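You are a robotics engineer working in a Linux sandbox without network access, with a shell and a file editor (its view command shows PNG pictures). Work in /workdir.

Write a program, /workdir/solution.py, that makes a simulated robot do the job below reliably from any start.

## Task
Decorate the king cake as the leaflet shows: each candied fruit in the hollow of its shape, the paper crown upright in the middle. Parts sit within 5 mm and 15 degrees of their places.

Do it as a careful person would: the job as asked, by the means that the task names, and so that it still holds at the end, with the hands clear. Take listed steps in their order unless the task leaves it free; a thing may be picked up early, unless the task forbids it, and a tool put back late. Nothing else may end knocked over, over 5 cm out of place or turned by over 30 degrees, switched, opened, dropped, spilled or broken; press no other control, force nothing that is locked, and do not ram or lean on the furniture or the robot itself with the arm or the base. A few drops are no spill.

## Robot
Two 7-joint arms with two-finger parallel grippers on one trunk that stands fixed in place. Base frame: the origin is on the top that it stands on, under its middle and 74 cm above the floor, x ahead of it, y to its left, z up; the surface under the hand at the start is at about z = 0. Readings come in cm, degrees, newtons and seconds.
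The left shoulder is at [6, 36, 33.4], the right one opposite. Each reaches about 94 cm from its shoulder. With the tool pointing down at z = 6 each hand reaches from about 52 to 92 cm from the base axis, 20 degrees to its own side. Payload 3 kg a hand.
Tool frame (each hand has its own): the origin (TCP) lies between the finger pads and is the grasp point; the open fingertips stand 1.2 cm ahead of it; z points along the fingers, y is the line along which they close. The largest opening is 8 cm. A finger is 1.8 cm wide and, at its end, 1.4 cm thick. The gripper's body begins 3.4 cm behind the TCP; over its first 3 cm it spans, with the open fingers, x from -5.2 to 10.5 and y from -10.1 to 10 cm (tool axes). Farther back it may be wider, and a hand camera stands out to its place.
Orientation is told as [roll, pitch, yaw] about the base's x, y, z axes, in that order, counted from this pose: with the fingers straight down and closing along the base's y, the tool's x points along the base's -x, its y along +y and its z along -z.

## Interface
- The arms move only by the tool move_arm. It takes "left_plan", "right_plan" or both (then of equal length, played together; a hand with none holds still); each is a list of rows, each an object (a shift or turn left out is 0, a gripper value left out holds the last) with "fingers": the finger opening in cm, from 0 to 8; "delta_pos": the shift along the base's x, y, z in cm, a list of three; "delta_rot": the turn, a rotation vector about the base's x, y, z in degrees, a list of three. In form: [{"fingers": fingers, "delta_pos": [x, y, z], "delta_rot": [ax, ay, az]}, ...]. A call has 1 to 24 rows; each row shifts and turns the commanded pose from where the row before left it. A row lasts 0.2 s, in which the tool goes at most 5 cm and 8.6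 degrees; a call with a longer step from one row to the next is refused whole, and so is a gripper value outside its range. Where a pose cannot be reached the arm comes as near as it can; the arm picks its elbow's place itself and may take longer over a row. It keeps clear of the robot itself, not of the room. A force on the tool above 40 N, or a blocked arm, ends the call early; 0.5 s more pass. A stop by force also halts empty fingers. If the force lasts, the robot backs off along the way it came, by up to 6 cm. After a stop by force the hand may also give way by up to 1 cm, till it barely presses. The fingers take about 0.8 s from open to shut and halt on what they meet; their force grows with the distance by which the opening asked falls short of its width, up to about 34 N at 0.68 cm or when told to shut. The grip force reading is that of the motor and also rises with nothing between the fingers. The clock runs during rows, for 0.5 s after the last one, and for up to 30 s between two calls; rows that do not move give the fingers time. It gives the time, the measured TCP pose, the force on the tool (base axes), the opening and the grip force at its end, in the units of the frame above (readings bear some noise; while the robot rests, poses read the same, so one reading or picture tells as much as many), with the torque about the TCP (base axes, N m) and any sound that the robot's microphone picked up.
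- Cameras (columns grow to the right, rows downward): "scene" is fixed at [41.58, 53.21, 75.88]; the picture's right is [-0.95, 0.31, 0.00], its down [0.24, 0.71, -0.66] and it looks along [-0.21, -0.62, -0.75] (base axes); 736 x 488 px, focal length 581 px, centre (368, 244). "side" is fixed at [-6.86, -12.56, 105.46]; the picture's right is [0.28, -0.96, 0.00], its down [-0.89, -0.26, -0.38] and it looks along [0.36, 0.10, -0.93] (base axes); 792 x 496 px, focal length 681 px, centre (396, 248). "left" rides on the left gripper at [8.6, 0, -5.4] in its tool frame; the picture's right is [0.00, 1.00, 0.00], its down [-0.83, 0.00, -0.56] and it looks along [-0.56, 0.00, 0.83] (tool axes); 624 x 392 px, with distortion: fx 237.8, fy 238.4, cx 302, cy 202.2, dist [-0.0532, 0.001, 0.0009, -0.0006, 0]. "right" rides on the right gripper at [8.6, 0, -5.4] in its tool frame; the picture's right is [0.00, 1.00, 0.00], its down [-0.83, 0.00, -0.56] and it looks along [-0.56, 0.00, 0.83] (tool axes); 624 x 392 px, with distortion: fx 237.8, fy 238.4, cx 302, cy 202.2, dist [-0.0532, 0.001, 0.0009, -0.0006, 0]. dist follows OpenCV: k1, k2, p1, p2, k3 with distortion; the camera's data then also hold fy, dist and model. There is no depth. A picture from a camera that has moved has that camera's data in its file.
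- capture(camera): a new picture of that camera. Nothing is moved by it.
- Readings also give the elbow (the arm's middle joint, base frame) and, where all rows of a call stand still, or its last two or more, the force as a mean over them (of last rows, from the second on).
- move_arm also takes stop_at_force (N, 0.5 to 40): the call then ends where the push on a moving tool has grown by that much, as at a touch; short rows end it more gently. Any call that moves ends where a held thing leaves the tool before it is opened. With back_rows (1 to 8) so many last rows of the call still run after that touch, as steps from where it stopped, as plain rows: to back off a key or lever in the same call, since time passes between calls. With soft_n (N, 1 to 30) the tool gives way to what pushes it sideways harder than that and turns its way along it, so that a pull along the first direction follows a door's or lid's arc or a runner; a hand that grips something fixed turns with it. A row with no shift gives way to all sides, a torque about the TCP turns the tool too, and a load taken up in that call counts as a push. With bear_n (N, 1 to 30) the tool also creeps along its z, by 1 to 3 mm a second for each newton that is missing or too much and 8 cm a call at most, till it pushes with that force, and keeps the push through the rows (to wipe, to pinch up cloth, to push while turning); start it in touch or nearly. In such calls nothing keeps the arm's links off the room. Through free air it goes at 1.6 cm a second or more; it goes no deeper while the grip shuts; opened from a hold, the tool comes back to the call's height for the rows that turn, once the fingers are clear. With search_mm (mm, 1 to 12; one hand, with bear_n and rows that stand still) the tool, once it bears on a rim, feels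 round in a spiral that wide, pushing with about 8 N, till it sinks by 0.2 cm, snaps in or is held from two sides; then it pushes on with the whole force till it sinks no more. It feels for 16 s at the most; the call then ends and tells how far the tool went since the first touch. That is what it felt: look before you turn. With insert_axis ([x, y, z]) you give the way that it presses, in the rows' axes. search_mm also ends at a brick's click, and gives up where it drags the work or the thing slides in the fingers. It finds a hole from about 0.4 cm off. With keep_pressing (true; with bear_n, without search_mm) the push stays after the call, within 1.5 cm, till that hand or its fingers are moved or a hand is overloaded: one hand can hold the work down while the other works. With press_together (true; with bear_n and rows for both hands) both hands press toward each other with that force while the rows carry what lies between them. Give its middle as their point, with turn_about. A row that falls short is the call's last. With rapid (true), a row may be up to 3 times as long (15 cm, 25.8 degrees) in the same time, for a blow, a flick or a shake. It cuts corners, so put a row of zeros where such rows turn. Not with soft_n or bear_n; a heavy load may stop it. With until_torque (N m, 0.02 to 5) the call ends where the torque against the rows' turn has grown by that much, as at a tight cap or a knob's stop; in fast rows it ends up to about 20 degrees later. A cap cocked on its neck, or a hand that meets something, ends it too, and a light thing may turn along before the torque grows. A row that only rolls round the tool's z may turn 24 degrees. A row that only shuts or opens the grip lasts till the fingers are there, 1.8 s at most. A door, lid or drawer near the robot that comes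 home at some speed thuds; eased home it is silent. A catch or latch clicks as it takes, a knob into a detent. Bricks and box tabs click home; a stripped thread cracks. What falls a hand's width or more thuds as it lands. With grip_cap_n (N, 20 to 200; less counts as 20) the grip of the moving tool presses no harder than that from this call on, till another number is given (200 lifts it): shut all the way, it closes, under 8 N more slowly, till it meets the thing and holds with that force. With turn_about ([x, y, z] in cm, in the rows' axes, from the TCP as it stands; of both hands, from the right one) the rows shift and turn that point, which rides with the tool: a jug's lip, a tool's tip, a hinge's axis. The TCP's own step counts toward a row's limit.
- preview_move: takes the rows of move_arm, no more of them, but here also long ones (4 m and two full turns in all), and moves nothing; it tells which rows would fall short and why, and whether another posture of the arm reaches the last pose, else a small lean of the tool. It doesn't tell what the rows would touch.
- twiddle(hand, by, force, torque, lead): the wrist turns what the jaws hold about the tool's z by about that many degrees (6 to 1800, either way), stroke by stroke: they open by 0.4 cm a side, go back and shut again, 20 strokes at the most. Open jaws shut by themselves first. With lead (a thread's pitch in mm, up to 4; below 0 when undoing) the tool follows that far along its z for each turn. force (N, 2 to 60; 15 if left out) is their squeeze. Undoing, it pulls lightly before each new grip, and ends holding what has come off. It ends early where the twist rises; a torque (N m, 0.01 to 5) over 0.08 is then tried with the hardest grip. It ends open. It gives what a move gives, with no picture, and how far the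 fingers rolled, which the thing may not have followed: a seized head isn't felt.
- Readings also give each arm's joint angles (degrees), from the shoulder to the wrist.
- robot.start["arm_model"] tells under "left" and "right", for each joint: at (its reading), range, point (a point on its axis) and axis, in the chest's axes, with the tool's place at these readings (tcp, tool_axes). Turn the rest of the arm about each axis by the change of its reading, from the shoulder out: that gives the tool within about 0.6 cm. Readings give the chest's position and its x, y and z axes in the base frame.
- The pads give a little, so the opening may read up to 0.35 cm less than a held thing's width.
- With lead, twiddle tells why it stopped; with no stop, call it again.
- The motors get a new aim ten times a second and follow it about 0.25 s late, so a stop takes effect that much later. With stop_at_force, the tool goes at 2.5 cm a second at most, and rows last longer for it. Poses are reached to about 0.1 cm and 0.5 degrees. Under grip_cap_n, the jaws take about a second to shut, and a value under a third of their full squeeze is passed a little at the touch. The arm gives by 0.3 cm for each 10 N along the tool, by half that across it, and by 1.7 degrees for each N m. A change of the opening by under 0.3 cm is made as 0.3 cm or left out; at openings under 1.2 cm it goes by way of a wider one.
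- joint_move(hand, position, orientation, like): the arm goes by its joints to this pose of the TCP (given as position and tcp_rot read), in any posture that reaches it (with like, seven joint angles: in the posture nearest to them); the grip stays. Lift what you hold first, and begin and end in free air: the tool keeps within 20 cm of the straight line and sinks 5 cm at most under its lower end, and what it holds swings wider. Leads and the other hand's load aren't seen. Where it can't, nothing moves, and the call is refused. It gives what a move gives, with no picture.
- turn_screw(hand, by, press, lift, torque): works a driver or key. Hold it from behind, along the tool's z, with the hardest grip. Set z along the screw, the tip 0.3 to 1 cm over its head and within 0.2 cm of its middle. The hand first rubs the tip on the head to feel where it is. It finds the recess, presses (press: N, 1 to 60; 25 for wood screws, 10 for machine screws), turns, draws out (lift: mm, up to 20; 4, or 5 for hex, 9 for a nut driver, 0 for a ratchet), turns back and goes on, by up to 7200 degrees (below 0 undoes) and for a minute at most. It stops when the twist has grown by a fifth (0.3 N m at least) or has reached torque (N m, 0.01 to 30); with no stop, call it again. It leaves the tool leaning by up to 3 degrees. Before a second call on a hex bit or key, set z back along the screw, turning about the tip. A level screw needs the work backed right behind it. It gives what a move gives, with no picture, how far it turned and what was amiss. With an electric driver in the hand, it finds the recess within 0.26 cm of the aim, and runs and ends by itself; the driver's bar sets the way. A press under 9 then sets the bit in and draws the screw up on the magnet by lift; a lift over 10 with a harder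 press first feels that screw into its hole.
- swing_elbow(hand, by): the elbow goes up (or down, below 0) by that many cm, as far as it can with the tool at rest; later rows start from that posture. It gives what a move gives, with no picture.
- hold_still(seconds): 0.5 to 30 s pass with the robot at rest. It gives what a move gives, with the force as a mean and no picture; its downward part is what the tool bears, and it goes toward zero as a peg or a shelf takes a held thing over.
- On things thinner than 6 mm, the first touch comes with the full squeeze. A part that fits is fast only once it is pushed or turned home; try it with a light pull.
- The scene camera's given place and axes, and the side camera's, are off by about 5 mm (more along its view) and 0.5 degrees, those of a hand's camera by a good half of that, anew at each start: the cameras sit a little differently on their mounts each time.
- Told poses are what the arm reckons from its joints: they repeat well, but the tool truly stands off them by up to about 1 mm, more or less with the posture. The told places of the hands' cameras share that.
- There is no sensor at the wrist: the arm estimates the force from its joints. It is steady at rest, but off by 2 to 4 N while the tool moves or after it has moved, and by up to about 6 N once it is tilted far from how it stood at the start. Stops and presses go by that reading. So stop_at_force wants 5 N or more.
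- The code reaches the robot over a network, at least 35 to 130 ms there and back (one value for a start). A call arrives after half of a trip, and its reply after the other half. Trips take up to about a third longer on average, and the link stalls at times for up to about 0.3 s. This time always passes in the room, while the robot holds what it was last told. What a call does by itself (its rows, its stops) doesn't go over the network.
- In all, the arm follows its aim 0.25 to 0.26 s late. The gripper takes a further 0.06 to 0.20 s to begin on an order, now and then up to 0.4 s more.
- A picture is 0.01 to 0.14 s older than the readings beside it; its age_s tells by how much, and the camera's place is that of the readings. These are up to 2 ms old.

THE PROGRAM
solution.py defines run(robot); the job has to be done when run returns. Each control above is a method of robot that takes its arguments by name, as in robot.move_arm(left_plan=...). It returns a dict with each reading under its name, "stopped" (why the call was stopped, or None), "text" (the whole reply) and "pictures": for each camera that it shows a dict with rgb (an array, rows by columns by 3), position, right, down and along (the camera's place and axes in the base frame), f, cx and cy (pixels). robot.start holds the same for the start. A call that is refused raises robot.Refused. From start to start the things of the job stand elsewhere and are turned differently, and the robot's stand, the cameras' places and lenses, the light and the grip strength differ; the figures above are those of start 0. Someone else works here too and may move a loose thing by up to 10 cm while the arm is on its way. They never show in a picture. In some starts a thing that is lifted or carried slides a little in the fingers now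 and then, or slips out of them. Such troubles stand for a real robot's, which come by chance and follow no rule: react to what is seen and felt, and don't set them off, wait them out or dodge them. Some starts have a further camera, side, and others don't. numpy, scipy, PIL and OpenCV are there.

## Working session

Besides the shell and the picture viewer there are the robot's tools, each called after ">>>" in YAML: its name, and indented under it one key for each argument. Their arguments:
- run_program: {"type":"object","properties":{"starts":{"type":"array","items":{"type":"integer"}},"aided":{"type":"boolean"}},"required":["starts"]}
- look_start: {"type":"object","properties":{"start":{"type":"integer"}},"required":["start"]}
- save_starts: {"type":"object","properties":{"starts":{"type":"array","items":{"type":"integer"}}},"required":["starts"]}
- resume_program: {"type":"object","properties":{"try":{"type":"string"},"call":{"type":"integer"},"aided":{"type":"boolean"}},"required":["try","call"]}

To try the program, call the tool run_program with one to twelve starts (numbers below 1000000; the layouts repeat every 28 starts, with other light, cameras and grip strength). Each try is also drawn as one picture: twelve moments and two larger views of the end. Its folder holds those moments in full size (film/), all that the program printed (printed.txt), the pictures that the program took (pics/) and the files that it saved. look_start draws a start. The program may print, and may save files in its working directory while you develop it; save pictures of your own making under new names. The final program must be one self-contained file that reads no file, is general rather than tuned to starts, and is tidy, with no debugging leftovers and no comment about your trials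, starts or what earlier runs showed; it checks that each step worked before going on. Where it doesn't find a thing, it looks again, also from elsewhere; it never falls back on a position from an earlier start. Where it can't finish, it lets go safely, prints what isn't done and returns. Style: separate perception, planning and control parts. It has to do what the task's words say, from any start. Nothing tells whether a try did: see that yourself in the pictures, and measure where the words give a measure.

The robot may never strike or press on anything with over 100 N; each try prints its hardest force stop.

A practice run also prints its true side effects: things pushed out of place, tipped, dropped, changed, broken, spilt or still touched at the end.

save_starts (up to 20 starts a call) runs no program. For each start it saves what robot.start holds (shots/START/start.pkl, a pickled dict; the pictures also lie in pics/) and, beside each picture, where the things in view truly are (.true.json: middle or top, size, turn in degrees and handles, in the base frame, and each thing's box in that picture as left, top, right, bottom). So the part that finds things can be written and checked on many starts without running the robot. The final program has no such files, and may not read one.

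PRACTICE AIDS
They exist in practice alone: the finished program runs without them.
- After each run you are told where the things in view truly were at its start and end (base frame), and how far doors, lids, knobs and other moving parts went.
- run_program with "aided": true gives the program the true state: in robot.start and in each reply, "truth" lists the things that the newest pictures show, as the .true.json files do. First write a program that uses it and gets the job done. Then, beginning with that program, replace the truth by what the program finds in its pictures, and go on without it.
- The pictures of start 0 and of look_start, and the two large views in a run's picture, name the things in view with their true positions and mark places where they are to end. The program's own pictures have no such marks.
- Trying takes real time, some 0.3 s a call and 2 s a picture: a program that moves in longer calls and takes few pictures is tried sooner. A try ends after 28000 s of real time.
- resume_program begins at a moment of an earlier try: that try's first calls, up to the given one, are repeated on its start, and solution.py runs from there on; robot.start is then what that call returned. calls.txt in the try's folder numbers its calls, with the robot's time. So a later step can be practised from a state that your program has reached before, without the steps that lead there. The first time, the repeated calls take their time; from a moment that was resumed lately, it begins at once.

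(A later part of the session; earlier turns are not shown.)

```bash
cd /workdir && cat src/a_common.py
```

```text
"""Decorate the king cake: twelve candied fruits into their hollows, then the paper crown.

Parts: the things of the job, perception, planning, control, and the job that joins them.
Lengths are in cm, forces in N, angles in radians unless a name says degrees.
"""
import itertools
from contextlib import suppress
from copy import copy
from dataclasses import dataclass, field, replace

import cv2
import numpy as np
from scipy import ndimage
from scipy.optimize import least_squares, linear_sum_assignment
from scipy.sparse.csgraph import dijkstra
from scipy.spatial.transform import Rotation

# ======================================================================================
# The things of the job
# ======================================================================================

HANDS = ("left", "right")
UP = np.array([0.0, 0.0, 1.0])
TOOL_DOWN = np.diag([-1.0, 1.0, -1.0])
FINGERTIP = 1.2           # how far the fingertips stand ahead of the TCP
FINGER_HALF_WIDTH = 0.9


def turn_z(angle):
    return Rotation.from_euler("z", angle).as_matrix()


def turn_y(angle):
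    return Rotation.from_euler("y", angle).as_matrix()


def turn_x(angle):
    return Rotation.from_euler("x", angle).as_matrix()


def turns_between(rot_from, rot_to):
    """Rotation vectors that lead from one orientation to another."""
    return Rotation.from_matrix(rot_to @ np.swapaxes(rot_from, -1, -2)).as_rotvec()


def heading(angle):
    """The level unit vectors at the given angles."""
    angle = np.asarray(angle, float)
    return np.stack([np.cos(angle), np.sin(angle), np.zeros_like(angle)], -1)


def wrap(angle, period=2 * np.pi):
    return (angle + period / 2) % period - period / 2


def other_hand(hand):
    return HANDS[1 - HANDS.index(hand)]


def tool_pose(reply, hand):
    """The TCP and the tool's orientation, as a reply of the robot tells them."""
    turn = Rotation.from_euler("xyz", reply[f"{hand}_tcp_rot"], degrees=True)
    return np.array(reply[f"{hand}_position"], float), turn.as_matrix() @ TOOL_DOWN


def oval(length, width, squareness=2.0, count=32):
    """Points round a level oval; it is an ellipse at a squareness of 2."""
    circle = heading(np.linspace(0, 2 * np.pi, count, endpoint=False))
    return circle / np.linalg.norm(circle, squareness, axis=1, keepdims=True) * [length / 2, width / 2, 0]


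def layered(length, width, layers, squareness=2.0):
    """Points on a stack of ovals, each given as (height, share of the full size)."""
    return np.vstack([oval(length, width, squareness) * share + z * UP for z, share in layers])


def bevelled_bar(length, width, height, bevel):
    half = np.array([length, width, height]) / 2
    corners = np.array(list(itertools.product((-1, 1), repeat=3)))
    faces = [corners * (half - bevel * (1 - axis)) for axis in np.eye(3)]
    return np.vstack(faces) + height / 2 * UP


def crown_wall(radii, band, height):
    """The flat pieces of a crown's wall, two to each spike."""
    corners = [[heading(i * np.pi / CROWN_SPIKES) * radius + z * UP for radius in radii for z in (0, top)]
               for i, top in enumerate([band, height] * CROWN_SPIKES)]
    return tuple(np.array(corners[i - 1] + corners[i]) for i in range(len(corners)))


@dataclass(frozen=True)
class Colour:
    """Ranges of hue (degrees, red at 0), saturation and brightness."""
    hue: tuple
    saturation: tuple
    brightness: tuple = (-10, 300)
    gloom: float = 25.0     # the brightness under which it can't be told from other colours
    sheen: "Colour" = None  # how it may look where it mirrors the light

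    def match(self, rgb):
        """From 0 to 1, how well each pixel of a picture fits."""
        hue, saturation, brightness = cv2.split(cv2.cvtColor(np.maximum(rgb, 0), cv2.COLOR_RGB2HSV))
        fit = 1.0
        for value, (low, high), soft in ((wrap(hue, 360), self.hue, 6), (saturation, self.saturation, 0.12),
                                         (brightness, self.brightness, 20)):
            fit = fit * np.clip(np.minimum(value - low, high - value) / soft + 0.5, 0, 1)
        return fit

    def may_match(self, rgb):
        fit = np.maximum(self.match(rgb), np.clip((self.gloom - rgb.max(-1)) / 15, 0, 1))
        return np.maximum(fit, self.sheen.match(rgb)) if self.sheen else fit


@dataclass(frozen=True, eq=False)
class Kind:
    """A kind of part. Its frame lies in the middle of its foot, x along its length."""
    name: str
    length: float
    width: float
    height: float
    grip_level: float      # height of the fingertips over its foot while it is held
    bite: float            # how far under its width the fingers shut: enough to hold it, too little to spoil it
    colour: Colour
    pieces: tuple          # sets of points whose hulls make up its shape
    hollow: tuple = ()     # length, width and squareness of its hollow in the cake
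    period: float = 0.0    # the least turn after which it looks the same; 0 if it always does

    @property
    def is_round(self):
        return self.length == self.width


CROWN_SPIKES = 8
ORANGE = Kind("orange", 3.7, 2.0, 1.5, 0.4, 0.29, Colour((11, 39), (0.62, 2)),
              (layered(3.64, 1.92, [(0, 0.66), (0.25, 0.97), (0.55, 1), (0.9, 0.94), (1.25, 0.73), (1.5, 0.33)], 1.8),),
              (4.75, 2.5, 2.1), np.pi)
STRIP = Kind("pumpkin strip", 3.7, 1.4, 1.4, 0.5, 0.18, Colour((65, 140), (0.28, 2)),
             (bevelled_bar(3.57, 1.35, 1.36, 0.16),), (4.83, 1.9, 4.6), np.pi)
FIG = Kind("fig", 2.8, 2.8, 2.8, 0.45, 0.32,
           Colour((-50, 9), (0.18, 0.66), (-10, 170), 45, Colour((-200, 200), (-1, 0.36), (-10, 90))),
           (layered(2.74, 2.74, [(0, 0.51), (0.3, 0.92), (0.7, 1), (1.1, 0.99), (1.5, 0.8), (2.8, 0.04)]),),
           (3.3, 3.3, 2.3))
CHERRY = Kind("cherry", 2.1, 2.1, 1.9, 0.45, 0.3, Colour((-12, 10), (0.6, 2)),
              (layered(1.97, 1.97, [(0, 0.6), (0.25, 0.82), (0.6, 0.99), (0.95, 1), (1.3, 0.97), (1.65, 0.76),
                                    (1.87, 0.22)]),), (2.6, 2.6, 2.4))
CROWN = Kind("paper crown", 5.6, 5.6, 4.0, 2.7, 0.28, Colour((17, 52), (0.68, 2)),
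             crown_wall((2.68, 2.8), 2.93, 4.12), period=2 * np.pi / CROWN_SPIKES)

LEAFLET_STEPS = (ORANGE, STRIP, FIG, CHERRY, CROWN)
HOLLOW_KINDS = (STRIP, FIG, ORANGE, CHERRY) * 3     # anticlockwise, evenly spaced
HOLLOW_RING = 8.2
HOLLOW_FLOOR = 4.8
HOLLOW_RIM = 5.16
CAKE_TOP = 5.6
CAKE_HALF_WIDTH = 4.2
CAKE_ROUNDING = 2.75
PLATE_RADIUS = 13.6
PLATE_TOP = 0.4
DISH_SIZE = (21.0, 16.0)
DISH_FLOOR = 0.4
DISH_RIM = 1.2
LEAFLET_WIDTH = 42.0
LEAFLET_HEIGHT = 26.5
LEAFLET_LEAN = np.radians(26.5)
LEAFLET_DEPTH = 19.5
CLUTTER_FRONT = 16.0    # x from which on other things may stand
PLACE_TOLERANCE = 0.4
TURN_TOLERANCE = np.radians(11)


@dataclass(eq=False)
class Part:
    """A fruit or the crown, or a seat where one is to go."""
    kind: Kind
    foot: np.ndarray
    rot: np.ndarray
    doubt: float = np.inf    # how far off its measured place may be

    @property
    def yaw(self):
        return np.arctan2(self.rot[1, 0], self.rot[0, 0])

    @property
    def middle(self):
        return self.foot + self.rot[:, 2] * self.kind.height / 2

    def pieces(self):
        return [self.foot + piece @ self.rot.T for piece in self.kind.pieces]

    def points(self):
        return np.vstack(self.pieces())

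    def misfit(self, other):
        """How far it lies from the other's place, and how far it is turned or tilted from it."""
        turn = 0.0 if self.kind.is_round else abs(wrap(self.yaw - other.yaw, np.pi))
        tilt = np.arccos(np.clip(self.rot[:, 2] @ other.rot[:, 2], -1, 1))
        return np.linalg.norm(self.middle - other.middle), max(turn, tilt)

    def sits_in(self, seat):
        shift, turn = self.misfit(seat)
        return self.kind is seat.kind and shift < PLACE_TOLERANCE and turn < TURN_TOLERANCE


@dataclass(eq=False)
class Flat:
    """The level pose of something that stands on the table."""
    xy: np.ndarray
    yaw: float

    def to_base(self, local):
        return np.asarray(local, float) @ turn_z(self.yaw).T + np.append(self.xy, 0)

    def to_local(self, points):
        return (np.asarray(points, float) - np.append(self.xy, 0)) @ turn_z(self.yaw)


def cake_seats(cake):
    """The twelve seats of the fruits and, last, that of the crown."""
    angles = np.arange(len(HOLLOW_KINDS)) * 2 * np.pi / len(HOLLOW_KINDS)
    seats = [Part(kind, cake.to_base(heading(a) * HOLLOW_RING + HOLLOW_FLOOR * UP), turn_z(cake.yaw + a))
             for kind, a in zip(HOLLOW_KINDS, angles)]
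    return seats + [Part(CROWN, cake.to_base(PLATE_TOP * UP), turn_z(cake.yaw))]


@dataclass
class Scene:
    """What is known of the table and of all that stands on it."""
    cake: Flat = None
    seats: list = field(default_factory=list)
    dishes: list = field(default_factory=list)
    parts: list = field(default_factory=list)
    leaflets: list = field(default_factory=list)  # the middle of each one's front edge; x leads behind it
    far_edge: float = np.inf                      # x of the wall ahead
    right_edge: float = -np.inf                   # y of the wall on the right
    left_edge: float = np.inf                     # y from which on other things stand on the table

    def put_cake(self, cake):
        """Takes a new pose of the cake; its seats and what lies on it go along."""
        if self.cake is None:
            self.seats = cake_seats(cake)
        else:
            for part in self.seats + [part for part in self.parts if self.is_on_cake(part.foot)]:
                part.foot = cake.to_base(self.cake.to_local(part.foot))
                part.rot = turn_z(cake.yaw - self.cake.yaw) @ part.rot
        self.cake = cake

    def is_on_cake(self, point):
        return np.linalg.norm(point[:2] - self.cake.xy) < HOLLOW_RING + CAKE_HALF_WIDTH

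    def rests_on_cake(self, part):
        return self.is_on_cake(part.foot) and part.foot[2] < self.level_under(part.foot) + 0.9

    def is_on_table(self, point):
        return -5 < point[0] < self.far_edge and self.right_edge < point[1] < self.left_edge

    def dish_under(self, point):
        return next((dish for dish in self.dishes
                     if np.all(np.abs(dish.to_local(point)[:2]) < np.array(DISH_SIZE) / 2)), None)

    def level_under(self, point):
        """The height at which a part would rest there."""
        from_middle = np.linalg.norm(point[:2] - self.cake.xy)
        if abs(from_middle - HOLLOW_RING) < CAKE_HALF_WIDTH - 1:
            in_hollow = any(np.linalg.norm(seat.foot[:2] - point[:2]) < 0.8 for seat in self.seats)
            return HOLLOW_FLOOR if in_hollow else CAKE_TOP
        if from_middle < PLATE_RADIUS:
            return PLATE_TOP
        return DISH_FLOOR if self.dish_under(point) else 0.0

    def empty_seats(self, kind):
        return [seat for seat in self.seats
                if seat.kind is kind and not any(part.sits_in(seat) for part in self.parts)]

    def is_seated(self, part):
        return any(part.sits_in(seat) for seat in self.seats)

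    def loose_parts(self, kind):
        return [part for part in self.parts if part.kind is kind and not self.is_seated(part)]
```

```bash
cd /workdir && cat src/e_job.py
```

```text
# ======================================================================================
# The job
# ======================================================================================

TRIES_PER_STEP = 10
TRIES_PER_PLACE = 5
OVERVIEW_DISTANCE = 40.0
TABLE_VIEW_DISTANCE = 30.0
CAKE_VIEW_DISTANCES = (28.0, 24.0, 20.0)
CLOSE_VIEW_DISTANCE = 18.0


class Rig:
    """The robot in its scene: it goes by the planner's routes and takes views for the perception."""

    def __init__(self, robot):
        self.start = robot.start
        self.scene = Scene()
        self.hands = Hands(robot)
        self.planner = Planner(robot.start, self.scene)
        self.eyes = Perception(self.scene, robot.start)
        self.loads = {}     # the part that a hand holds, in its tool frame

    def look(self, camera):
        return self.eyes.view(self.hands.picture(camera), camera, self.hands.reply)

    def travel(self, hand, goal):
        """Brings the arm into a posture along a clear route."""
        if np.abs(self.hands.posture(hand) - goal).max() < 0.06:
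            return
        points = hand_points(self.hands.opening(hand))
        if hand in self.loads:
            points = np.vstack([points, self.loads[hand].points()[::4]])
        stops = self.planner.route(hand, self.hands.posture(hand), goal, self.hands.posture(other_hand(hand)), points)
        if stops is None:
            raise Blocked(f"the {hand} arm has no clear route")
        for stop in stops:
            self.swing(hand, stop)

    def swing(self, hand, goal, splits=2):
        """A straight joint move, made in halves where the robot refuses the whole."""
        _, _, position, rot = self.planner.arms[hand].frames(goal)
        try:
            self.hands.joint_move(hand, position[0], rot[0], goal)
        except Blocked as blocked:
            if not (splits and isinstance(blocked, Declined)):
                self.planner.shun(hand, goal)
                raise
            self.swing(hand, (self.hands.posture(hand) + goal) / 2, splits - 1)
            self.swing(hand, goal, splits - 1)

    def park(self, hand):
        self.travel(hand, self.planner.rest[hand])

    def rise(self, hand, level):
        position, _ = self.hands.aims[hand]
        if position[2] < level - 0.3:
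            with suppress(Mishap):
                self.hands.move(hand, [np.append(position[:2], level)])

    def look_from(self, hand, viewpoints):
        """A view from the first of the viewpoints that the arm gets to, and that viewpoint's bearing."""
        for _, bearing, posture in viewpoints[:4]:
            with suppress(Blocked):
                self.park(other_hand(hand))
                self.travel(hand, posture)
                return self.look(hand), bearing
        raise Mishap(f"the {hand} hand has no place to look from")

    def look_at(self, point, distance, hands=None):
        """A view of the point from the hand that has it easiest."""
        options = {hand: self.planner.viewpoints(hand, point, distance) for hand in hands or self.planner.working_hands}
        hand = min(options, key=lambda hand: options[hand][0][0] if options[hand] else np.inf)
        return self.look_from(hand, options[hand])[0]

    @property
    def cake_middle(self):
        return np.append(self.scene.cake.xy, CAKE_TOP)


class Survey(Rig):
    """Finds the things of the job."""

    def survey(self):
        views = [self.eyes.view(self.start["pictures"][hand], hand, self.start) for hand in HANDS]
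        for hand in HANDS:
            self.rise(hand, HIGH_LEVEL)
            views.append(self.look(hand))
        self.map_table(views)
        for hand in HANDS:
            with suppress(Blocked):
                self.park(hand)
        parked = [self.look(camera) for camera in self.start["pictures"]]
        views += parked + [self.find_cake(parked)]
        self.map_table(views)
        self.planner.working_hands = [hand for hand in HANDS if self.calibrate(hand, views)]
        if not self.planner.working_hands:
            raise Mishap("no hand gets a good view of the cake")
        for side in (1, -1):
            with suppress(Mishap):
                views.append(self.look_at(np.append(self.scene.cake.xy + [0, 29 * side], 0), TABLE_VIEW_DISTANCE))
        self.map_table(views)
        for view in views[:-3:-1]:
            self.eyes.spot_parts(view)

    def map_table(self, views):
        self.eyes.map_table(views)
        self.planner.choose_rest()

    def find_cake(self, views):
        """Looks for the cake in the views, then along the table, till a view from above confirms it. Gives that."""
        for lookout in [None, *self.planner.lookouts(np.array([30.0, 0.0, 0.0]))]:
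            with suppress(Mishap):
                if lookout is not None:
                    views = [self.look_at(lookout, OVERVIEW_DISTANCE)]
                if self.eyes.find_cake(views):
                    overview = self.look_at(self.cake_middle, OVERVIEW_DISTANCE)
                    if self.eyes.find_cake([overview], self.scene.cake):
                        return overview
            self.scene.cake = None
        raise Mishap("the cake is not to be seen")

    def calibrate(self, hand, views):
        """Fits the cake and the hand's camera to views from bearings as far apart as the arm allows."""
        bearings = []

        def price(viewpoint):
            return viewpoint[0] - 2.5 * min((abs(wrap(viewpoint[1] - bearing)) for bearing in bearings), default=0)

        for distance in CAKE_VIEW_DISTANCES:
            with suppress(Mishap):
                viewpoints = self.planner.viewpoints(hand, self.cake_middle, distance)
                view, bearing = self.look_from(hand, sorted(viewpoints, key=price))
                views.append(view)
                if self.eyes.fit_cake(view, calibrate=True):
                    bearings.append(bearing)
        return len(bearings) >= 2

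    def follow_cake(self, hands=None):
        """Looks at the cake from above and, if it has moved, takes its pose anew. Gives the view."""
        for distance in (CAKE_VIEW_DISTANCES[1], TABLE_VIEW_DISTANCE, OVERVIEW_DISTANCE):
            view = self.look_at(self.cake_middle, distance, hands)
            if not self.eyes.cake_has_moved(view):
                return view
            if self.eyes.find_cake([view], self.scene.cake) and self.eyes.fit_cake(view, calibrate=False):
                return view
        raise Mishap("the cake is not to be seen")

    def look_round(self, point):
        view = self.look_at(point, TABLE_VIEW_DISTANCE - 4)
        self.eyes.follow_dishes(view)
        self.eyes.spot_parts(view)

    def search(self, kind, near):
        """Looks round the table, beginning at a point, till there is a part of the kind for each empty seat."""
        for point in self.planner.lookouts(near):
            if len(self.scene.loose_parts(kind)) >= len(self.scene.empty_seats(kind)):
                return
            with suppress(Mishap):
                self.look_round(point)


class Job(Survey):
    """Works through the leaflet's steps and checks each of them."""

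    def __init__(self, robot):
        super().__init__(robot)
        self.last_seen = {}     # for each kind, where the part that was handled last has been

    # ---- taking a part ---------------------------------------------------------------

    def choose_transfer(self, kind):
        postures = {hand: self.hands.posture(hand) for hand in HANDS}
        task = self.scene.loose_parts(kind), self.scene.empty_seats(kind), postures
        for option in self.planner.options(*task):
            hand = option.pick.hold.hand
            rest, points = self.planner.rest[other_hand(hand)], hand_points(option.pick.opening)
            legs = ((postures[hand], option.pick.posture), (option.pick.posture, option.place.posture))
            if all(self.planner.route(hand, start, goal, rest, points) for start, goal in legs):
                return option
        return None

    def pick_up(self, part, reach):
        """Closes in on the part, looking at each stage, and lifts it."""
        hand, kind = reach.hold.hand, part.kind
        self.last_seen[kind] = part.foot
        self.park(other_hand(hand))
        self.hands.set_fingers(hand, reach.opening)
        self.travel(hand, reach.posture)
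        self.sight(part, reach, leeway=1.2)
        position, rot = reach.pose(part)
        above = max(kind.height, FIG.height) + 0.5 - kind.grip_level
        self.hands.move(hand, [np.append(position[:2], self.hands.aims[hand][0][2]), position + above * UP], rot)
        self.sight(part, reach, leeway=0.8)
        position, rot = reach.pose(part)
        self.hands.move(hand, [position + above * UP, position], rot, feel=True)
        if not self.eyes.is_there(self.look(hand), part):
            raise Mishap(f"the {kind.name} is not between the fingers")
        self.hands.grip_gently(hand, kind, reach.hold.span(kind))
        self.loads[hand] = reach.hold.load(part, self.hands.pose(hand))
        self.scene.parts.remove(part)
        self.hands.move(hand, [hover_over(position, kind)], step=2.0)
        self.check_load(self.look(hand), hand)

    def sight(self, part, reach, leeway):
        """Looks at the part and its neighbours again, and makes sure that the reach still suits."""
        hand = reach.hold.hand
        view = self.look(hand)
        if not self.eyes.measure(view, part, leeway):
            self.scene.parts.remove(part)
            self.rise(hand, HOVER + 2)
            self.look_round(part.foot)
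            raise Mishap(f"the {part.kind.name} is not where it was")
        self.eyes.spot_parts(view, but=part)
        if not self.planner.is_clear(reach, part):
            raise Mishap(f"there is no room for the fingers at the {part.kind.name}")

    def check_load(self, view, hand):
        """Makes sure that the hand still holds its part, and measures how it lies in the fingers now."""
        load = self.loads[hand]
        seen = self.eyes.measure_held(view, self.hands.pose(hand), load)
        if not (self.hands.is_holding(hand) or seen and load.kind is CROWN):
            del self.loads[hand]
            self.last_seen[load.kind] = self.hands.pose(hand)[0] * [1, 1, 0]
            raise Mishap(f"the {load.kind.name} has slipped out of the fingers")
        self.loads[hand] = seen or load

    # ---- setting it down -------------------------------------------------------------

    def deliver(self, hand, seat, reach):
        """Sets the held part down as planned or, failing that, in another way or place."""
        watch_cake = True
        for _ in range(TRIES_PER_PLACE):
            try:
                return self.set_down(hand, seat, reach, watch_cake)
            except Mishap as mishap:
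                if hand not in self.loads:
                    raise
                self.rise(hand, HOVER + 2)
                self.check_load(self.look(hand), hand)
                print(f"Trying again: {mishap}.")
                if isinstance(mishap, Blocked):
                    self.planner.shun(hand, reach.posture)
                elif not isinstance(mishap, Slipped):
                    self.follow_cake([hand])
                    watch_cake = False
                seat, reach = next(self.planner.places_for(seat, reach.hold), (seat, reach))
        raise Mishap(f"the {seat.kind.name} could not be set down")

    def set_down(self, hand, seat, reach, watch_cake):
        self.travel(hand, reach.posture)
        position, rot = self.aim_load(hand, seat, reach, watch_cake)
        self.hands.move(hand, [np.append(position[:2], self.hands.aims[hand][0][2]), position + 1.2 * UP], rot, 1.5)
        position, rot = self.aim_load(hand, seat, reach, watch_cake)
        self.hands.move(hand, [position + 1.2 * UP, position], rot, feel=True)
        self.hands.set_fingers(hand, reach.opening)
        part = replace(seat, doubt=0.15)
        if seat.kind is CROWN:
            part.rot = turn_z(replace(seat, rot=rot @ self.loads[hand].rot).yaw)
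        self.scene.parts.append(part)
        self.last_seen[seat.kind] = seat.foot
        del self.loads[hand]
        self.hands.move(hand, [hover_over(position, seat.kind) + UP], step=1.5)
        if not (self.eyes.measure(self.look(hand), part) and part.sits_in(seat)):
            self.examine(part)

    def aim_load(self, hand, seat, reach, watch_cake):
        """Looks at the held part and the cake. Gives the pose in which to let the part go."""
        view = self.look(hand)
        self.check_load(view, hand)
        if watch_cake and seat in self.scene.seats and self.eyes.cake_has_moved(view):
            raise Mishap("the cake is not where it was")
        return reach.release_pose(self.loads[hand], seat)

    def examine(self, part):
        """Measures a doubtful part from close above, and forgets it if it is not there."""
        view = self.look_at(part.middle, CLOSE_VIEW_DISTANCE)
        part.doubt = np.inf
        if not self.eyes.measure(view, part, 1.5, np.pi / 2):
            self.scene.parts.remove(part)
            self.eyes.spot_parts(view)

    def let_go(self, hand):
        """Lowers what the hand still holds onto the table, off the cake, and lets go."""
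        position, rot = self.hands.pose(hand)
        load = self.loads.pop(hand)
        foot = place = position + rot @ load.foot
        with suppress(Mishap):
            if self.scene.is_on_cake(foot):
                place = min((spot.foot for spot in self.planner.free_spots(load.kind)),
                            key=lambda spot: np.linalg.norm(spot - foot), default=foot)
            way = [np.append(place[:2], level) + position - foot for level in (foot[2], self.scene.level_under(place))]
            self.hands.move(hand, way, feel=True)
        self.hands.set_fingers(hand, self.hands.opening(hand) + 0.7)
        self.last_seen[load.kind] = place * [1, 1, 0]

    def recover(self):
        """Leaves both hands empty and up."""
        for hand in HANDS:
            if hand in self.loads:
                with suppress(Mishap):
                    self.rise(hand, HOVER)
                    self.check_load(self.look(hand), hand)
                    self.let_go(hand)
            self.rise(hand, HOVER + 2)

    # ---- the whole -------------------------------------------------------------------

    def carry_out(self, transfer):
        hand = transfer.pick.hold.hand
        try:
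            self.pick_up(transfer.part, transfer.pick)
        except Blocked:
            self.planner.shun(hand, transfer.pick.posture)
            raise
        self.deliver(hand, transfer.seat, transfer.place)

    def do_step(self, kind):
        """Brings parts of the kind to their seats till all are filled, or nothing more can be done."""
        looked_again = False
        for _ in range(TRIES_PER_STEP):
            self.search(kind, self.last_seen.get(kind, self.cake_middle - [0, 45, CAKE_TOP]))
            if not (self.scene.empty_seats(kind) and self.scene.loose_parts(kind)):
                return
            transfer = self.choose_transfer(kind)
            if not transfer and looked_again:
                print(f"No hand can bring the {kind.name} to its place now.")
                return
            try:
                if transfer:
                    self.carry_out(transfer)
                else:
                    looked_again = True
                    self.look_round(self.scene.loose_parts(kind)[0].foot)
            except Mishap as mishap:
                print(f"Trying again: {mishap}.")
                self.recover()

    def inspect(self):
        """Checks from above that all that was set down on the cake still sits in its place."""
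        view = self.follow_cake()
        for part in self.eyes.landmark_parts():
            if not (self.eyes.measure(view, part, 0.5) and self.scene.is_seated(part)):
                self.examine(part)

    def undone(self):
        return [kind for kind in LEAFLET_STEPS if self.scene.empty_seats(kind)]

    def decorate(self):
        self.survey()
        for steps in (LEAFLET_STEPS[:-1], LEAFLET_STEPS, LEAFLET_STEPS):
            for kind in steps:
                self.do_step(kind)
            with suppress(Mishap):
                self.inspect()
            if not self.undone():
                return

    def run(self):
        try:
            self.decorate()
        except Mishap as mishap:
            print(f"Giving up: {mishap}.")
        self.recover()
        for hand in HANDS:
            with suppress(Blocked):
                self.park(hand)
        for kind in self.undone():
            print(f"Not done: {len(self.scene.empty_seats(kind))} x {kind.name}.")
        if not self.scene.seats:
            print("Not done: nothing is on the cake.")
        elif not self.undone():
            print("The cake is decorated.")


def run(robot):
    Job(robot).run()
```

```bash
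cd /workdir && cat src/c_planning.py | head -420
```

```text
# ======================================================================================
# Planning
# ======================================================================================

HOVER = 10.6            # TCP height from which things are approached and at which they are carried
LEAN_DEGREES = (0, 10, -10, 20, -20, 30, -30, 42, -42)
HIGH_LEVEL = 36.0       # TCP height that clears everything on the table
CLUTTER_HEIGHT = 12.0
WIDE = 500.0
JOINT_WEIGHTS = np.array([1.5, 1.5, 1.2, 1.0, 0.6, 0.6, 0.4])
JOINT_MARGIN = np.radians(2.5)
AWKWARD = 19.0          # a transfer that costs more is a last resort
TURN_LEVER = 20.0       # cm of shift that weigh as much as one radian of turn


class Arm:
    """Kinematics and bulk of one arm. All methods take many postures at once."""

    def __init__(self, start, hand):
        model = start["arm_model"][hand]
        axes, origin = np.array(start["chest axes"]).T, np.array(start["chest position"])
        self.zero = np.radians(model["at"])
        self.low, self.high = np.radians(model["range"]).T
        self.points = np.array(model["point"]) @ axes.T + origin
        self.axes = np.array(model["axis"]) @ axes.T
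        self.axes /= np.linalg.norm(self.axes, axis=1, keepdims=True)
        self.tcp = axes @ np.array(model["tcp"]) + origin
        self.tool = axes @ np.array(model["tool_axes"]).T
        self.cross = np.array([np.cross(np.eye(3), axis) for axis in self.axes])
        self.shoulder = self.points[1]
        self.sense = np.sign(self.axes[0, 2])

    def frames(self, q):
        """Joint points, joint axes, TCP and tool orientation."""
        change = (np.atleast_2d(q) - self.zero)[:, :, None, None]
        turns = np.eye(3) + np.sin(change) * self.cross + (1 - np.cos(change)) * (self.cross @ self.cross)
        rot, shift = np.tile(np.eye(3), (len(change), 1, 1)), 0.0
        points, axes = [], []
        for joint, point in enumerate(self.points):
            points.append(rot @ point + shift)
            axes.append(rot @ self.axes[joint])
            rot = rot @ turns[:, joint]
            shift = points[-1] - rot @ point
        return np.stack(points, 1), np.stack(axes, 1), rot @ self.tcp + shift, rot @ self.tool

    def solve(self, q, position, rot, rounds=25):
        """Postures near q that reach the poses by the least joint motion, and which of them do."""
        q = np.atleast_2d(q).copy()
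        position = np.broadcast_to(position, (len(q), 3))
        rot = np.broadcast_to(rot, (len(q), 3, 3))
        low, high = self.low + JOINT_MARGIN, self.high - JOINT_MARGIN
        busy = np.arange(len(q))
        for _ in range(rounds):
            points, axes, tcp, tool = self.frames(q[busy])
            error = np.hstack([position[busy] - tcp, TURN_LEVER * turns_between(tool, rot[busy])])
            off = np.linalg.norm(error, axis=1) > 0.03
            busy, points, axes, tcp, error = busy[off], points[off], axes[off], tcp[off], error[off]
            if not len(busy):
                break
            effect = np.concatenate([np.cross(axes, tcp[:, None] - points), TURN_LEVER * axes], 2)
            step = self._least_step(effect, error)
            stuck = ((q[busy] <= low) & (step < 0)) | ((q[busy] >= high) & (step > 0))
            step = self._least_step(effect * ~stuck[:, :, None], error)
            step *= np.minimum(1, 0.5 / np.abs(step).max(1, keepdims=True).clip(1e-9))
            q[busy] = np.clip(q[busy] + step, low, high)
        reached = np.ones(len(q), bool)
        reached[busy] = False
        return q, reached

    @staticmethod
    def _least_step(effect, error):
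        normal = effect.transpose(0, 2, 1) @ effect + 0.5 * np.eye(6)
        return (effect @ np.linalg.solve(normal, error[:, :, None]))[:, :, 0]

    def seeds(self, position, rot):
        """Rough elbow-up postures for each pose, with the elbow swung by different amounts."""
        offset = position - 15 * rot[:, :, 2] - self.shoulder
        bearing = np.arctan2(offset[:, 1], offset[:, 0])
        stretch = np.hypot(offset[:, 0], offset[:, 1])
        seeds = []
        for swing in np.radians([0, 35, -35, 75, -75]):
            q = np.zeros((len(position), 7))
            q[:, 0], q[:, 2] = self.sense * bearing - swing, swing
            q[:, 1] = np.radians(np.interp(stretch, [25, 45, 80], [-35, -5, 60]))
            q[:, 3] = np.radians(np.interp(stretch, [25, 55, 80], [165, 130, 50]))
            q[:, 5] = np.pi - q[:, 1] - q[:, 3]
            _, axes, _, tool = self.frames(q)
            roll = np.arctan2(np.sum(np.cross(tool[:, :, 1], rot[:, :, 1]) * axes[:, 6], 1),
                              np.sum(tool[:, :, 1] * rot[:, :, 1], 1))
            middle = (self.low[6] + self.high[6]) / 2
            q[:, 6] = middle + wrap(roll - middle)
            seeds.append(np.clip(q, self.low + JOINT_MARGIN, self.high - JOINT_MARGIN))
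        return np.stack(seeds, 1)

    def strain(self, q):
        """A cost that grows near the joints' ends and with a twisted upper arm or forearm."""
        room = np.degrees(np.minimum(q - self.low, self.high - q))
        twist = q[:, [2, 4]] ** 2
        return (np.clip(1 - room / 14, 0, None) ** 2).sum(1) * 3 + (0.45 * twist + 0.35 * twist ** 2).sum(1)

    def balls(self, q):
        """Centres and radii of balls that cover the moving links, and the tool's pose."""
        points, axes, tcp, tool = self.frames(q)
        shoulder, upper, elbow, wrist = points[:, 1], points[:, 2], points[:, 3], points[:, 5]
        along = axes[:, 4] * np.sign(np.sum(axes[:, 4] * (wrist - elbow), 1, keepdims=True))
        fore, side, back = wrist - 38.4 * along, axes[:, 5], -tool[:, :, 2]
        balls = [(shoulder + 7 * axes[:, 1], 6.2), (shoulder - 7 * axes[:, 1], 6.2),
                 (0.55 * shoulder + 0.45 * upper, 6.5), (0.25 * shoulder + 0.75 * upper, 6.5),
                 (elbow + 5.5 * axes[:, 3], 6.2), (elbow - 5.5 * axes[:, 3], 6.2), (elbow, 6.5),
                 (fore + 7 * along, 6.5), (fore + 14 * along, 6.2), (fore + 20 * along + 3 * side, 5.5),
                 (fore + 26 * along + 8 * side, 4.0), (fore + 32 * along + 8.5 * side, 4.5),
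                 (wrist + 7.5 * side, 5.6), (wrist, 5.4),
                 (tcp + 25 * back, 5.0), (tcp + 19.5 * back, 5.0), (tcp + 14 * back, 4.7),
                 (tcp + 13 * back - 6 * tool[:, :, 0], 2.8)]
        return np.stack([b[0] for b in balls], 1), np.array([b[1] for b in balls]), tcp, tool


SHOULDER_BALLS = 4    # the first balls of an arm: shoulder and upper arm
UPPER_BALLS = 7       # those and the elbow
WRIST_BALLS = 7       # the last balls
HAND_CORNERS = np.array([(0, -10.1, -3.4), (0, 10.1, -3.4), (0, -10.1, -9.5), (0, 10.1, -9.5), (12, 0, -5.8)])


def hand_points(opening):
    """Points on the fingers, the gripper's body and its camera, in the tool frame."""
    inner = opening / 2
    fingers = [(x, sign * (inner + y), z)
               for z, thick in ((FINGERTIP, 1.4), (0.0, 1.7), (-1.6, 2.1))
               for y in (0, thick) for x in (-FINGER_HALF_WIDTH, 0, FINGER_HALF_WIDTH) for sign in (-1, 1)]
    underside = [(x, y, -3.4) for x in (-3.1, -1.5, 0, 1.9) for y in np.linspace(-10.1, 10.1, 13)]
    flanks = [(x, y, z) for x, z in ((-3.2, -5.5), (3.0, -5.5), (-3.4, -9.5), (3.2, -9.5))
              for y in np.linspace(-10.1, 10.1, 5)]
    camera = [(x, y, z) for x, z in ((6.8, -6.2), (8.6, -4.8), (10.5, -3.6), (12.0, -5.8), (8.5, -8.5))
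              for y in (-2.3, 0, 2.3)]
    clamp = [(x, y, z) for x, z in ((-4.2, -4.9), (-5.2, -6.4)) for y in (-3.5, -1.75, 0, 1.75, 3.5)]
    return np.array(fingers + underside + flanks + camera + clamp)


@dataclass
class Solid:
    """A box with rounded edges; with ring > 0, that box swept round its z axis."""
    centre: np.ndarray
    half: np.ndarray
    rounding: float = 0.0
    rot: np.ndarray = field(default_factory=lambda: np.eye(3))
    ring: float = 0.0
    roomy: float = 1.0      # a gap this wide counts as ample

    def distance(self, points):
        local = (points - self.centre) @ self.rot
        if self.ring:
            local[..., 0] = np.hypot(local[..., 0], local[..., 1]) - self.ring
            local[..., 1] = 0
        over = np.abs(local) - self.half
        outside = np.maximum(over, 0)
        deepest = np.maximum(np.maximum(over[..., 0], over[..., 1]), over[..., 2])
        return np.sqrt(np.einsum("...i,...i", outside, outside)) + np.minimum(deepest, 0) - self.rounding


def gaps(solids, points, radii=0.0):
    """For each set of balls, its least gap to the solids, in units of an ample gap (3 at most)."""
    middle = points.mean(1)
    spread = (np.linalg.norm(points - middle[:, None], axis=2) + radii).max(1)
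    least = np.full(len(points), 3.0)
    for solid in solids:
        near = solid.distance(middle) - spread < 3 * solid.roomy
        if near.any():
            gap = (solid.distance(points[near]) - radii).min(1) / solid.roomy
            least[near] = np.minimum(least[near], gap)
    return least


def post(start, end, radius, roomy):
    start, end = np.array(start, float), np.array(end, float)
    rot = Rotation.align_vectors([end - start], [UP])[0].as_matrix()
    return Solid((start + end) / 2, UP * np.linalg.norm(end - start) / 2, radius, rot, roomy=roomy)


def block(flat, centre, half, rounding, roomy):
    return Solid(flat.to_base(centre), np.array(half, float), rounding, turn_z(flat.yaw), roomy=roomy)


def part_solid(part):
    kind = part.kind
    if kind.is_round:
        return Solid(part.middle, np.array([kind.width / 4, 0, kind.height / 2]) - [0.4, 0, 0.4], 0.55,
                     part.rot, ring=kind.width / 4, roomy=0.6)
    half = np.array([kind.length, kind.width, kind.height]) / 2
    return Solid(part.middle, half - 0.3, 0.45, part.rot, roomy=0.6)


def corner(x, y, top):
    """All that lies ahead of x and to the left of y, up to a height."""
    return Solid(np.array([x + WIDE, y + WIDE, 0]), np.array([WIDE, WIDE, top]), roomy=2)


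def room_solids(scene):
    """The walls, the leaflet, the robot's middle post and where other things may stand, each with a safety gap."""
    solids = [Solid(np.array([-28 - WIDE, 0, 0]), np.full(3, WIDE), roomy=3),
              Solid(np.array([0, 0, 10.5]), np.array([8.0, 2.7, 2.7]), 0.8, roomy=2),
              Solid(np.array([0, 0, 4.0]), np.array([2.5, 0, 4.0]), 0.8, ring=2.5, roomy=2),
              post((0, 0, 12), (-22, 0, 90), 4.0, 2)]
    if np.isfinite(scene.far_edge):
        solids.append(Solid(np.array([scene.far_edge + WIDE, 0, 0]), np.full(3, WIDE), 1.0, roomy=3))
        solids.append(Solid(np.array([0, scene.right_edge - WIDE, 0]), np.full(3, WIDE), 1.0, roomy=3))
    if np.isfinite(scene.left_edge):
        solids.append(corner(CLUTTER_FRONT, scene.left_edge, CLUTTER_HEIGHT))
    is_mapped = scene.leaflets and np.isfinite(scene.left_edge)
    solids.append(corner(scene.cake.xy[0] + PLATE_RADIUS if scene.cake else CLUTTER_FRONT,
                         scene.left_edge if is_mapped else -WIDE, LEAFLET_HEIGHT + 1))
    slope, lean = LEAFLET_HEIGHT / np.cos(LEAFLET_LEAN), turn_y(LEAFLET_LEAN)
    for leaflet in scene.leaflets:
        solids.append(Solid(leaflet.to_base(lean @ [1.5, 0, slope / 2]),
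                            np.array([1.5, LEAFLET_WIDTH / 2, slope / 2]), 1.2, turn_z(leaflet.yaw) @ lean, roomy=2))
        solids.append(block(leaflet, (LEAFLET_DEPTH - 5, 0, 9), (5, LEAFLET_WIDTH / 2, 9), 1.2, 2))
    return solids


def floor_solids(scene):
    """The table, the dishes' floors and the plate."""
    solids = [Solid(-WIDE * UP, np.full(3, WIDE), 0.1, roomy=0.15)]
    solids += [block(dish, (0, 0, 0), (DISH_SIZE[0] / 2, DISH_SIZE[1] / 2, DISH_FLOOR), 0.1, 0.15)
               for dish in scene.dishes]
    if scene.cake:
        solids.append(Solid(np.append(scene.cake.xy, 0), np.array([PLATE_RADIUS / 2, 0, PLATE_TOP]), 0.1,
                            ring=PLATE_RADIUS / 2, roomy=0.15))
    return solids


def rim_solids(scene):
    """The dishes' rims and the cake."""
    solids, long, short = [], DISH_SIZE[0] / 2, DISH_SIZE[1] / 2
    for dish, side in itertools.product(scene.dishes, (-1, 1)):
        solids.append(block(dish, (side * (long - 0.5), 0, 0), (0.4, short, DISH_RIM - 0.1), 0.25, 0.4))
        solids.append(block(dish, (0, side * (short - 0.5), 0), (long, 0.4, DISH_RIM - 0.1), 0.25, 0.4))
    if scene.cake:
        section = np.array([CAKE_HALF_WIDTH + 0.05 - CAKE_ROUNDING, 0, CAKE_TOP + 0.1 - CAKE_ROUNDING])
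        solids.append(Solid(np.append(scene.cake.xy, 0), section, CAKE_ROUNDING, ring=HOLLOW_RING, roomy=0.3))
    return solids


def base_solids(arm):
    x, y, top = arm.shoulder
    return [post((x, y, 0), (x, y, 7), 8.6, 1.5), post((x, y, 10), (x, y, top), 7.0, 1.5),
            Solid(np.array([x - 7, y, 3]), np.array([8.5, 9.0, 4.0]), 1.0, roomy=1.5)]


@dataclass(frozen=True)
class Hold:
    """How a hand holds a part: across it or by its ends, the tool leaning about the closing line."""
    hand: str
    lean_degrees: float
    by_ends: bool = False

    def span(self, kind):
        return kind.length if self.by_ends else kind.width

    def cost(self):
        return (abs(self.lean_degrees) / 14) ** 1.5 + 5.0 * self.by_ends

    def tool_in_part(self, kind, dodge):
        """The TCP and the tool's orientation in the part's frame."""
        lean, bank, skew = np.radians([self.lean_degrees, dodge.bank_degrees, dodge.skew_degrees])
        rot = turn_y(lean) @ TOOL_DOWN
        pad = rot @ [-1.1 * np.sin(lean), 0, FINGERTIP]
        low_corner = rot @ [-FINGER_HALF_WIDTH * np.sign(lean), 0, FINGERTIP]
        level = kind.grip_level - 0.25 * abs(np.sin(lean)) + 1.3 * abs(np.sin(bank))
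        about = turn_z(np.pi / 2 * self.by_ends + skew)
        tcp = turn_x(bank) @ [-pad[0], 0, -low_corner[2]] + level * UP
        return about @ tcp, about @ turn_x(bank) @ rot

    def load(self, part, pose):
        """The part in the tool frame once the fingers have centred it and squared it up."""
        position, rot = pose
        upright = rot.T @ part.rot if part.kind is CROWN else self.tool_in_part(part.kind, Dodge())[1].T
        middle = rot.T @ (part.middle - position) * [1, 0, 1]
        return Part(part.kind, middle - upright[:, 2] * part.kind.height / 2, upright)


@dataclass(frozen=True)
class Dodge:
    """A small departure from the plain way to take a part, for where room is short."""
    cost: float = 0.0
    slack: float = 1.3      # how much wider than the part the fingers come down
    bank_degrees: float = 0.0
    skew_degrees: float = 0.0


PLAIN = (Dodge(),)
DODGES = (Dodge(1.5, 0.7), Dodge(2.0, 1.3, 7), Dodge(2.0, 1.3, -7),
          Dodge(2.5, 1.4, 0, 18), Dodge(2.5, 1.4, 0, -18),
          *(Dodge(4.5, 1.4, bank, skew) for bank in (7, -7) for skew in (18, -18)))


@dataclass
class Reach:
    """A pose of the tool in the frame of a part or a seat, and the posture that hovers over it."""
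    hold: Hold
    tcp: np.ndarray
    tool: np.ndarray
    opening: float
    posture: np.ndarray
    cost: float

    def pose(self, target):
        return target.foot + target.rot @ self.tcp, target.rot @ self.tool

    def release_pose(self, load, seat):
        """The pose that puts a held part over the seat's middle, and no deeper than the seat."""
        position, rot = self.pose(seat)
        miss = seat.middle - (position + rot @ load.middle)
        return position + [miss[0], miss[1], max(miss[2], 0)], rot


@dataclass
class Transfer:
    part: Part
    seat: Part
    pick: Reach
    place: Reach
    onward: float = 0.0     # the cost of the transfer that this one prepares

    @property
    def cost(self):
        return self.pick.hold.cost() + self.pick.cost + self.place.cost


def hover_over(position, kind):
    """The point over the given TCP position from which it is approached."""
    level = HOVER + (2.2 if kind is CROWN else 0.0)
    return position + np.maximum(level - position[..., 2:], 3.5) * UP


def release_opening(kind, span):
    return span + (0.3 if kind is CROWN else 0.6)


def gap_cost(gap):
    return np.where(gap > 0, 3 * np.clip(1 - gap / 1.5, 0, None) ** 2, np.inf)


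class Planner:
    """Finds holds, postures and routes that keep clear of everything in the scene."""

    def __init__(self, start, scene):
        self.scene = scene
        self.arms = {hand: Arm(start, hand) for hand in HANDS}
        self.mounts = {hand: camera_mount(start, hand) for hand in HANDS}
        self.rest = {}
        self.working_hands = list(HANDS)
        self.shunned = {hand: np.zeros((0, 7)) for hand in HANDS}

    # ---- clearance -------------------------------------------------------------------

    def obstacles(self, without=None):
        parts = [part_solid(part) for part in self.scene.parts if part is not without]
        bases = [solid for arm in self.arms.values() for solid in base_solids(arm)]
        return room_solids(self.scene) + rim_solids(self.scene) + parts + bases

    def surroundings(self, without=None):
        return self.obstacles(without) + floor_solids(self.scene)

    def arm_solids(self, hand, posture):
        """An arm at rest, with the distance that the robot keeps from it."""
        centres, radii, tcp, tool = self.arms[hand].balls(posture)
        radii = radii + np.where(np.arange(len(radii)) < 2, 9.0, 5.2)
        solids = [Solid(centre, np.zeros(3), radius, roomy=3) for centre, radius in zip(centres[0], radii)]
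        return solids + [Solid(tcp[0] + tool[0] @ [4, 0, -4.5], np.array([7.5, 10, 5.5]), 5.2, tool[0], roomy=3)]

    @staticmethod
    def hand_gaps(solids, position, rot, points):
        return gaps(solids, position[:, None] + points @ rot.transpose(0, 2, 1))

    def arm_gaps(self, hand, q, other, points=None, without=None):
        """Least gap of the links, and of the given tool points, with the other arm at rest."""
        centres, radii, tcp, tool = self.arms[hand].balls(q)
        rival = self.arm_solids(other_hand(hand), other) if other is not None else []
        solids = self.surroundings(without) + rival
        least = np.minimum(gaps(room_solids(self.scene) + rival, centres[:, :UPPER_BALLS], radii[:UPPER_BALLS]),
                           gaps(solids, centres[:, UPPER_BALLS:], radii[UPPER_BALLS:]))
        least = np.minimum(least, self.fold_gaps(centres, radii, tcp, tool))
        if points is None:
            return np.minimum(least, self.hand_gaps(rival, tcp, tool, HAND_CORNERS))
        return np.minimum(least, self.hand_gaps(solids, tcp, tool, points))

    @staticmethod
    def fold_gaps(centres, radii, tcp, tool):
        """Least gap of the wrist and the hand to the shoulder and upper arm of their own arm."""
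        outer = np.hstack([centres[:, -WRIST_BALLS:], tcp[:, None] + HAND_CORNERS @ tool.transpose(0, 2, 1)])
        outer_radii = np.append(radii[-WRIST_BALLS:], np.zeros(len(HAND_CORNERS)))
        apart = np.linalg.norm(outer[:, :, None] - centres[:, None, :SHOULDER_BALLS], axis=3)
        return ((apart - outer_radii[:, None] - radii[:SHOULDER_BALLS]).min((1, 2)) - 2.5) / 4

    # ---- postures --------------------------------------------------------------------

    def postures(self, hand, position, rot, other, rise=None, without=None):
        """The best posture and its cost for each pose; with rise, that at so much over the pose."""
        arm = self.arms[hand]
        seeds = arm.seeds(position, rot)
        owner = np.repeat(np.arange(len(position)), seeds.shape[1])
        q, fine = arm.solve(seeds.reshape(-1, 7), position[owner], rot[owner])
        q, owner = q[fine], owner[fine]
        cost = np.zeros(len(q))
        for share in (0.0,) if rise is None else (0.0, 0.5, 1.0):
            if share and len(q):
                q, fine = arm.solve(q, position[owner] + share * rise[owner, None] * UP, rot[owner], 8)
                q, owner, cost = q[fine], owner[fine], cost[fine]
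            if len(q):
                cost = np.maximum(cost, arm.strain(q) + gap_cost(self.arm_gaps(hand, q, other, without=without)))
        cost[self.is_shunned(hand, q)] = np.inf
        best, best_cost = np.zeros((len(position), 7)), np.full(len(position), np.inf)
        for index in np.argsort(-cost):
            best[owner[index]], best_cost[owner[index]] = q[index], cost[index]
        return best, best_cost

    def shun(self, hand, posture):
        """Keeps later plans away from a posture that the robot would not take."""
        self.shunned[hand] = np.vstack([self.shunned[hand], posture])
```

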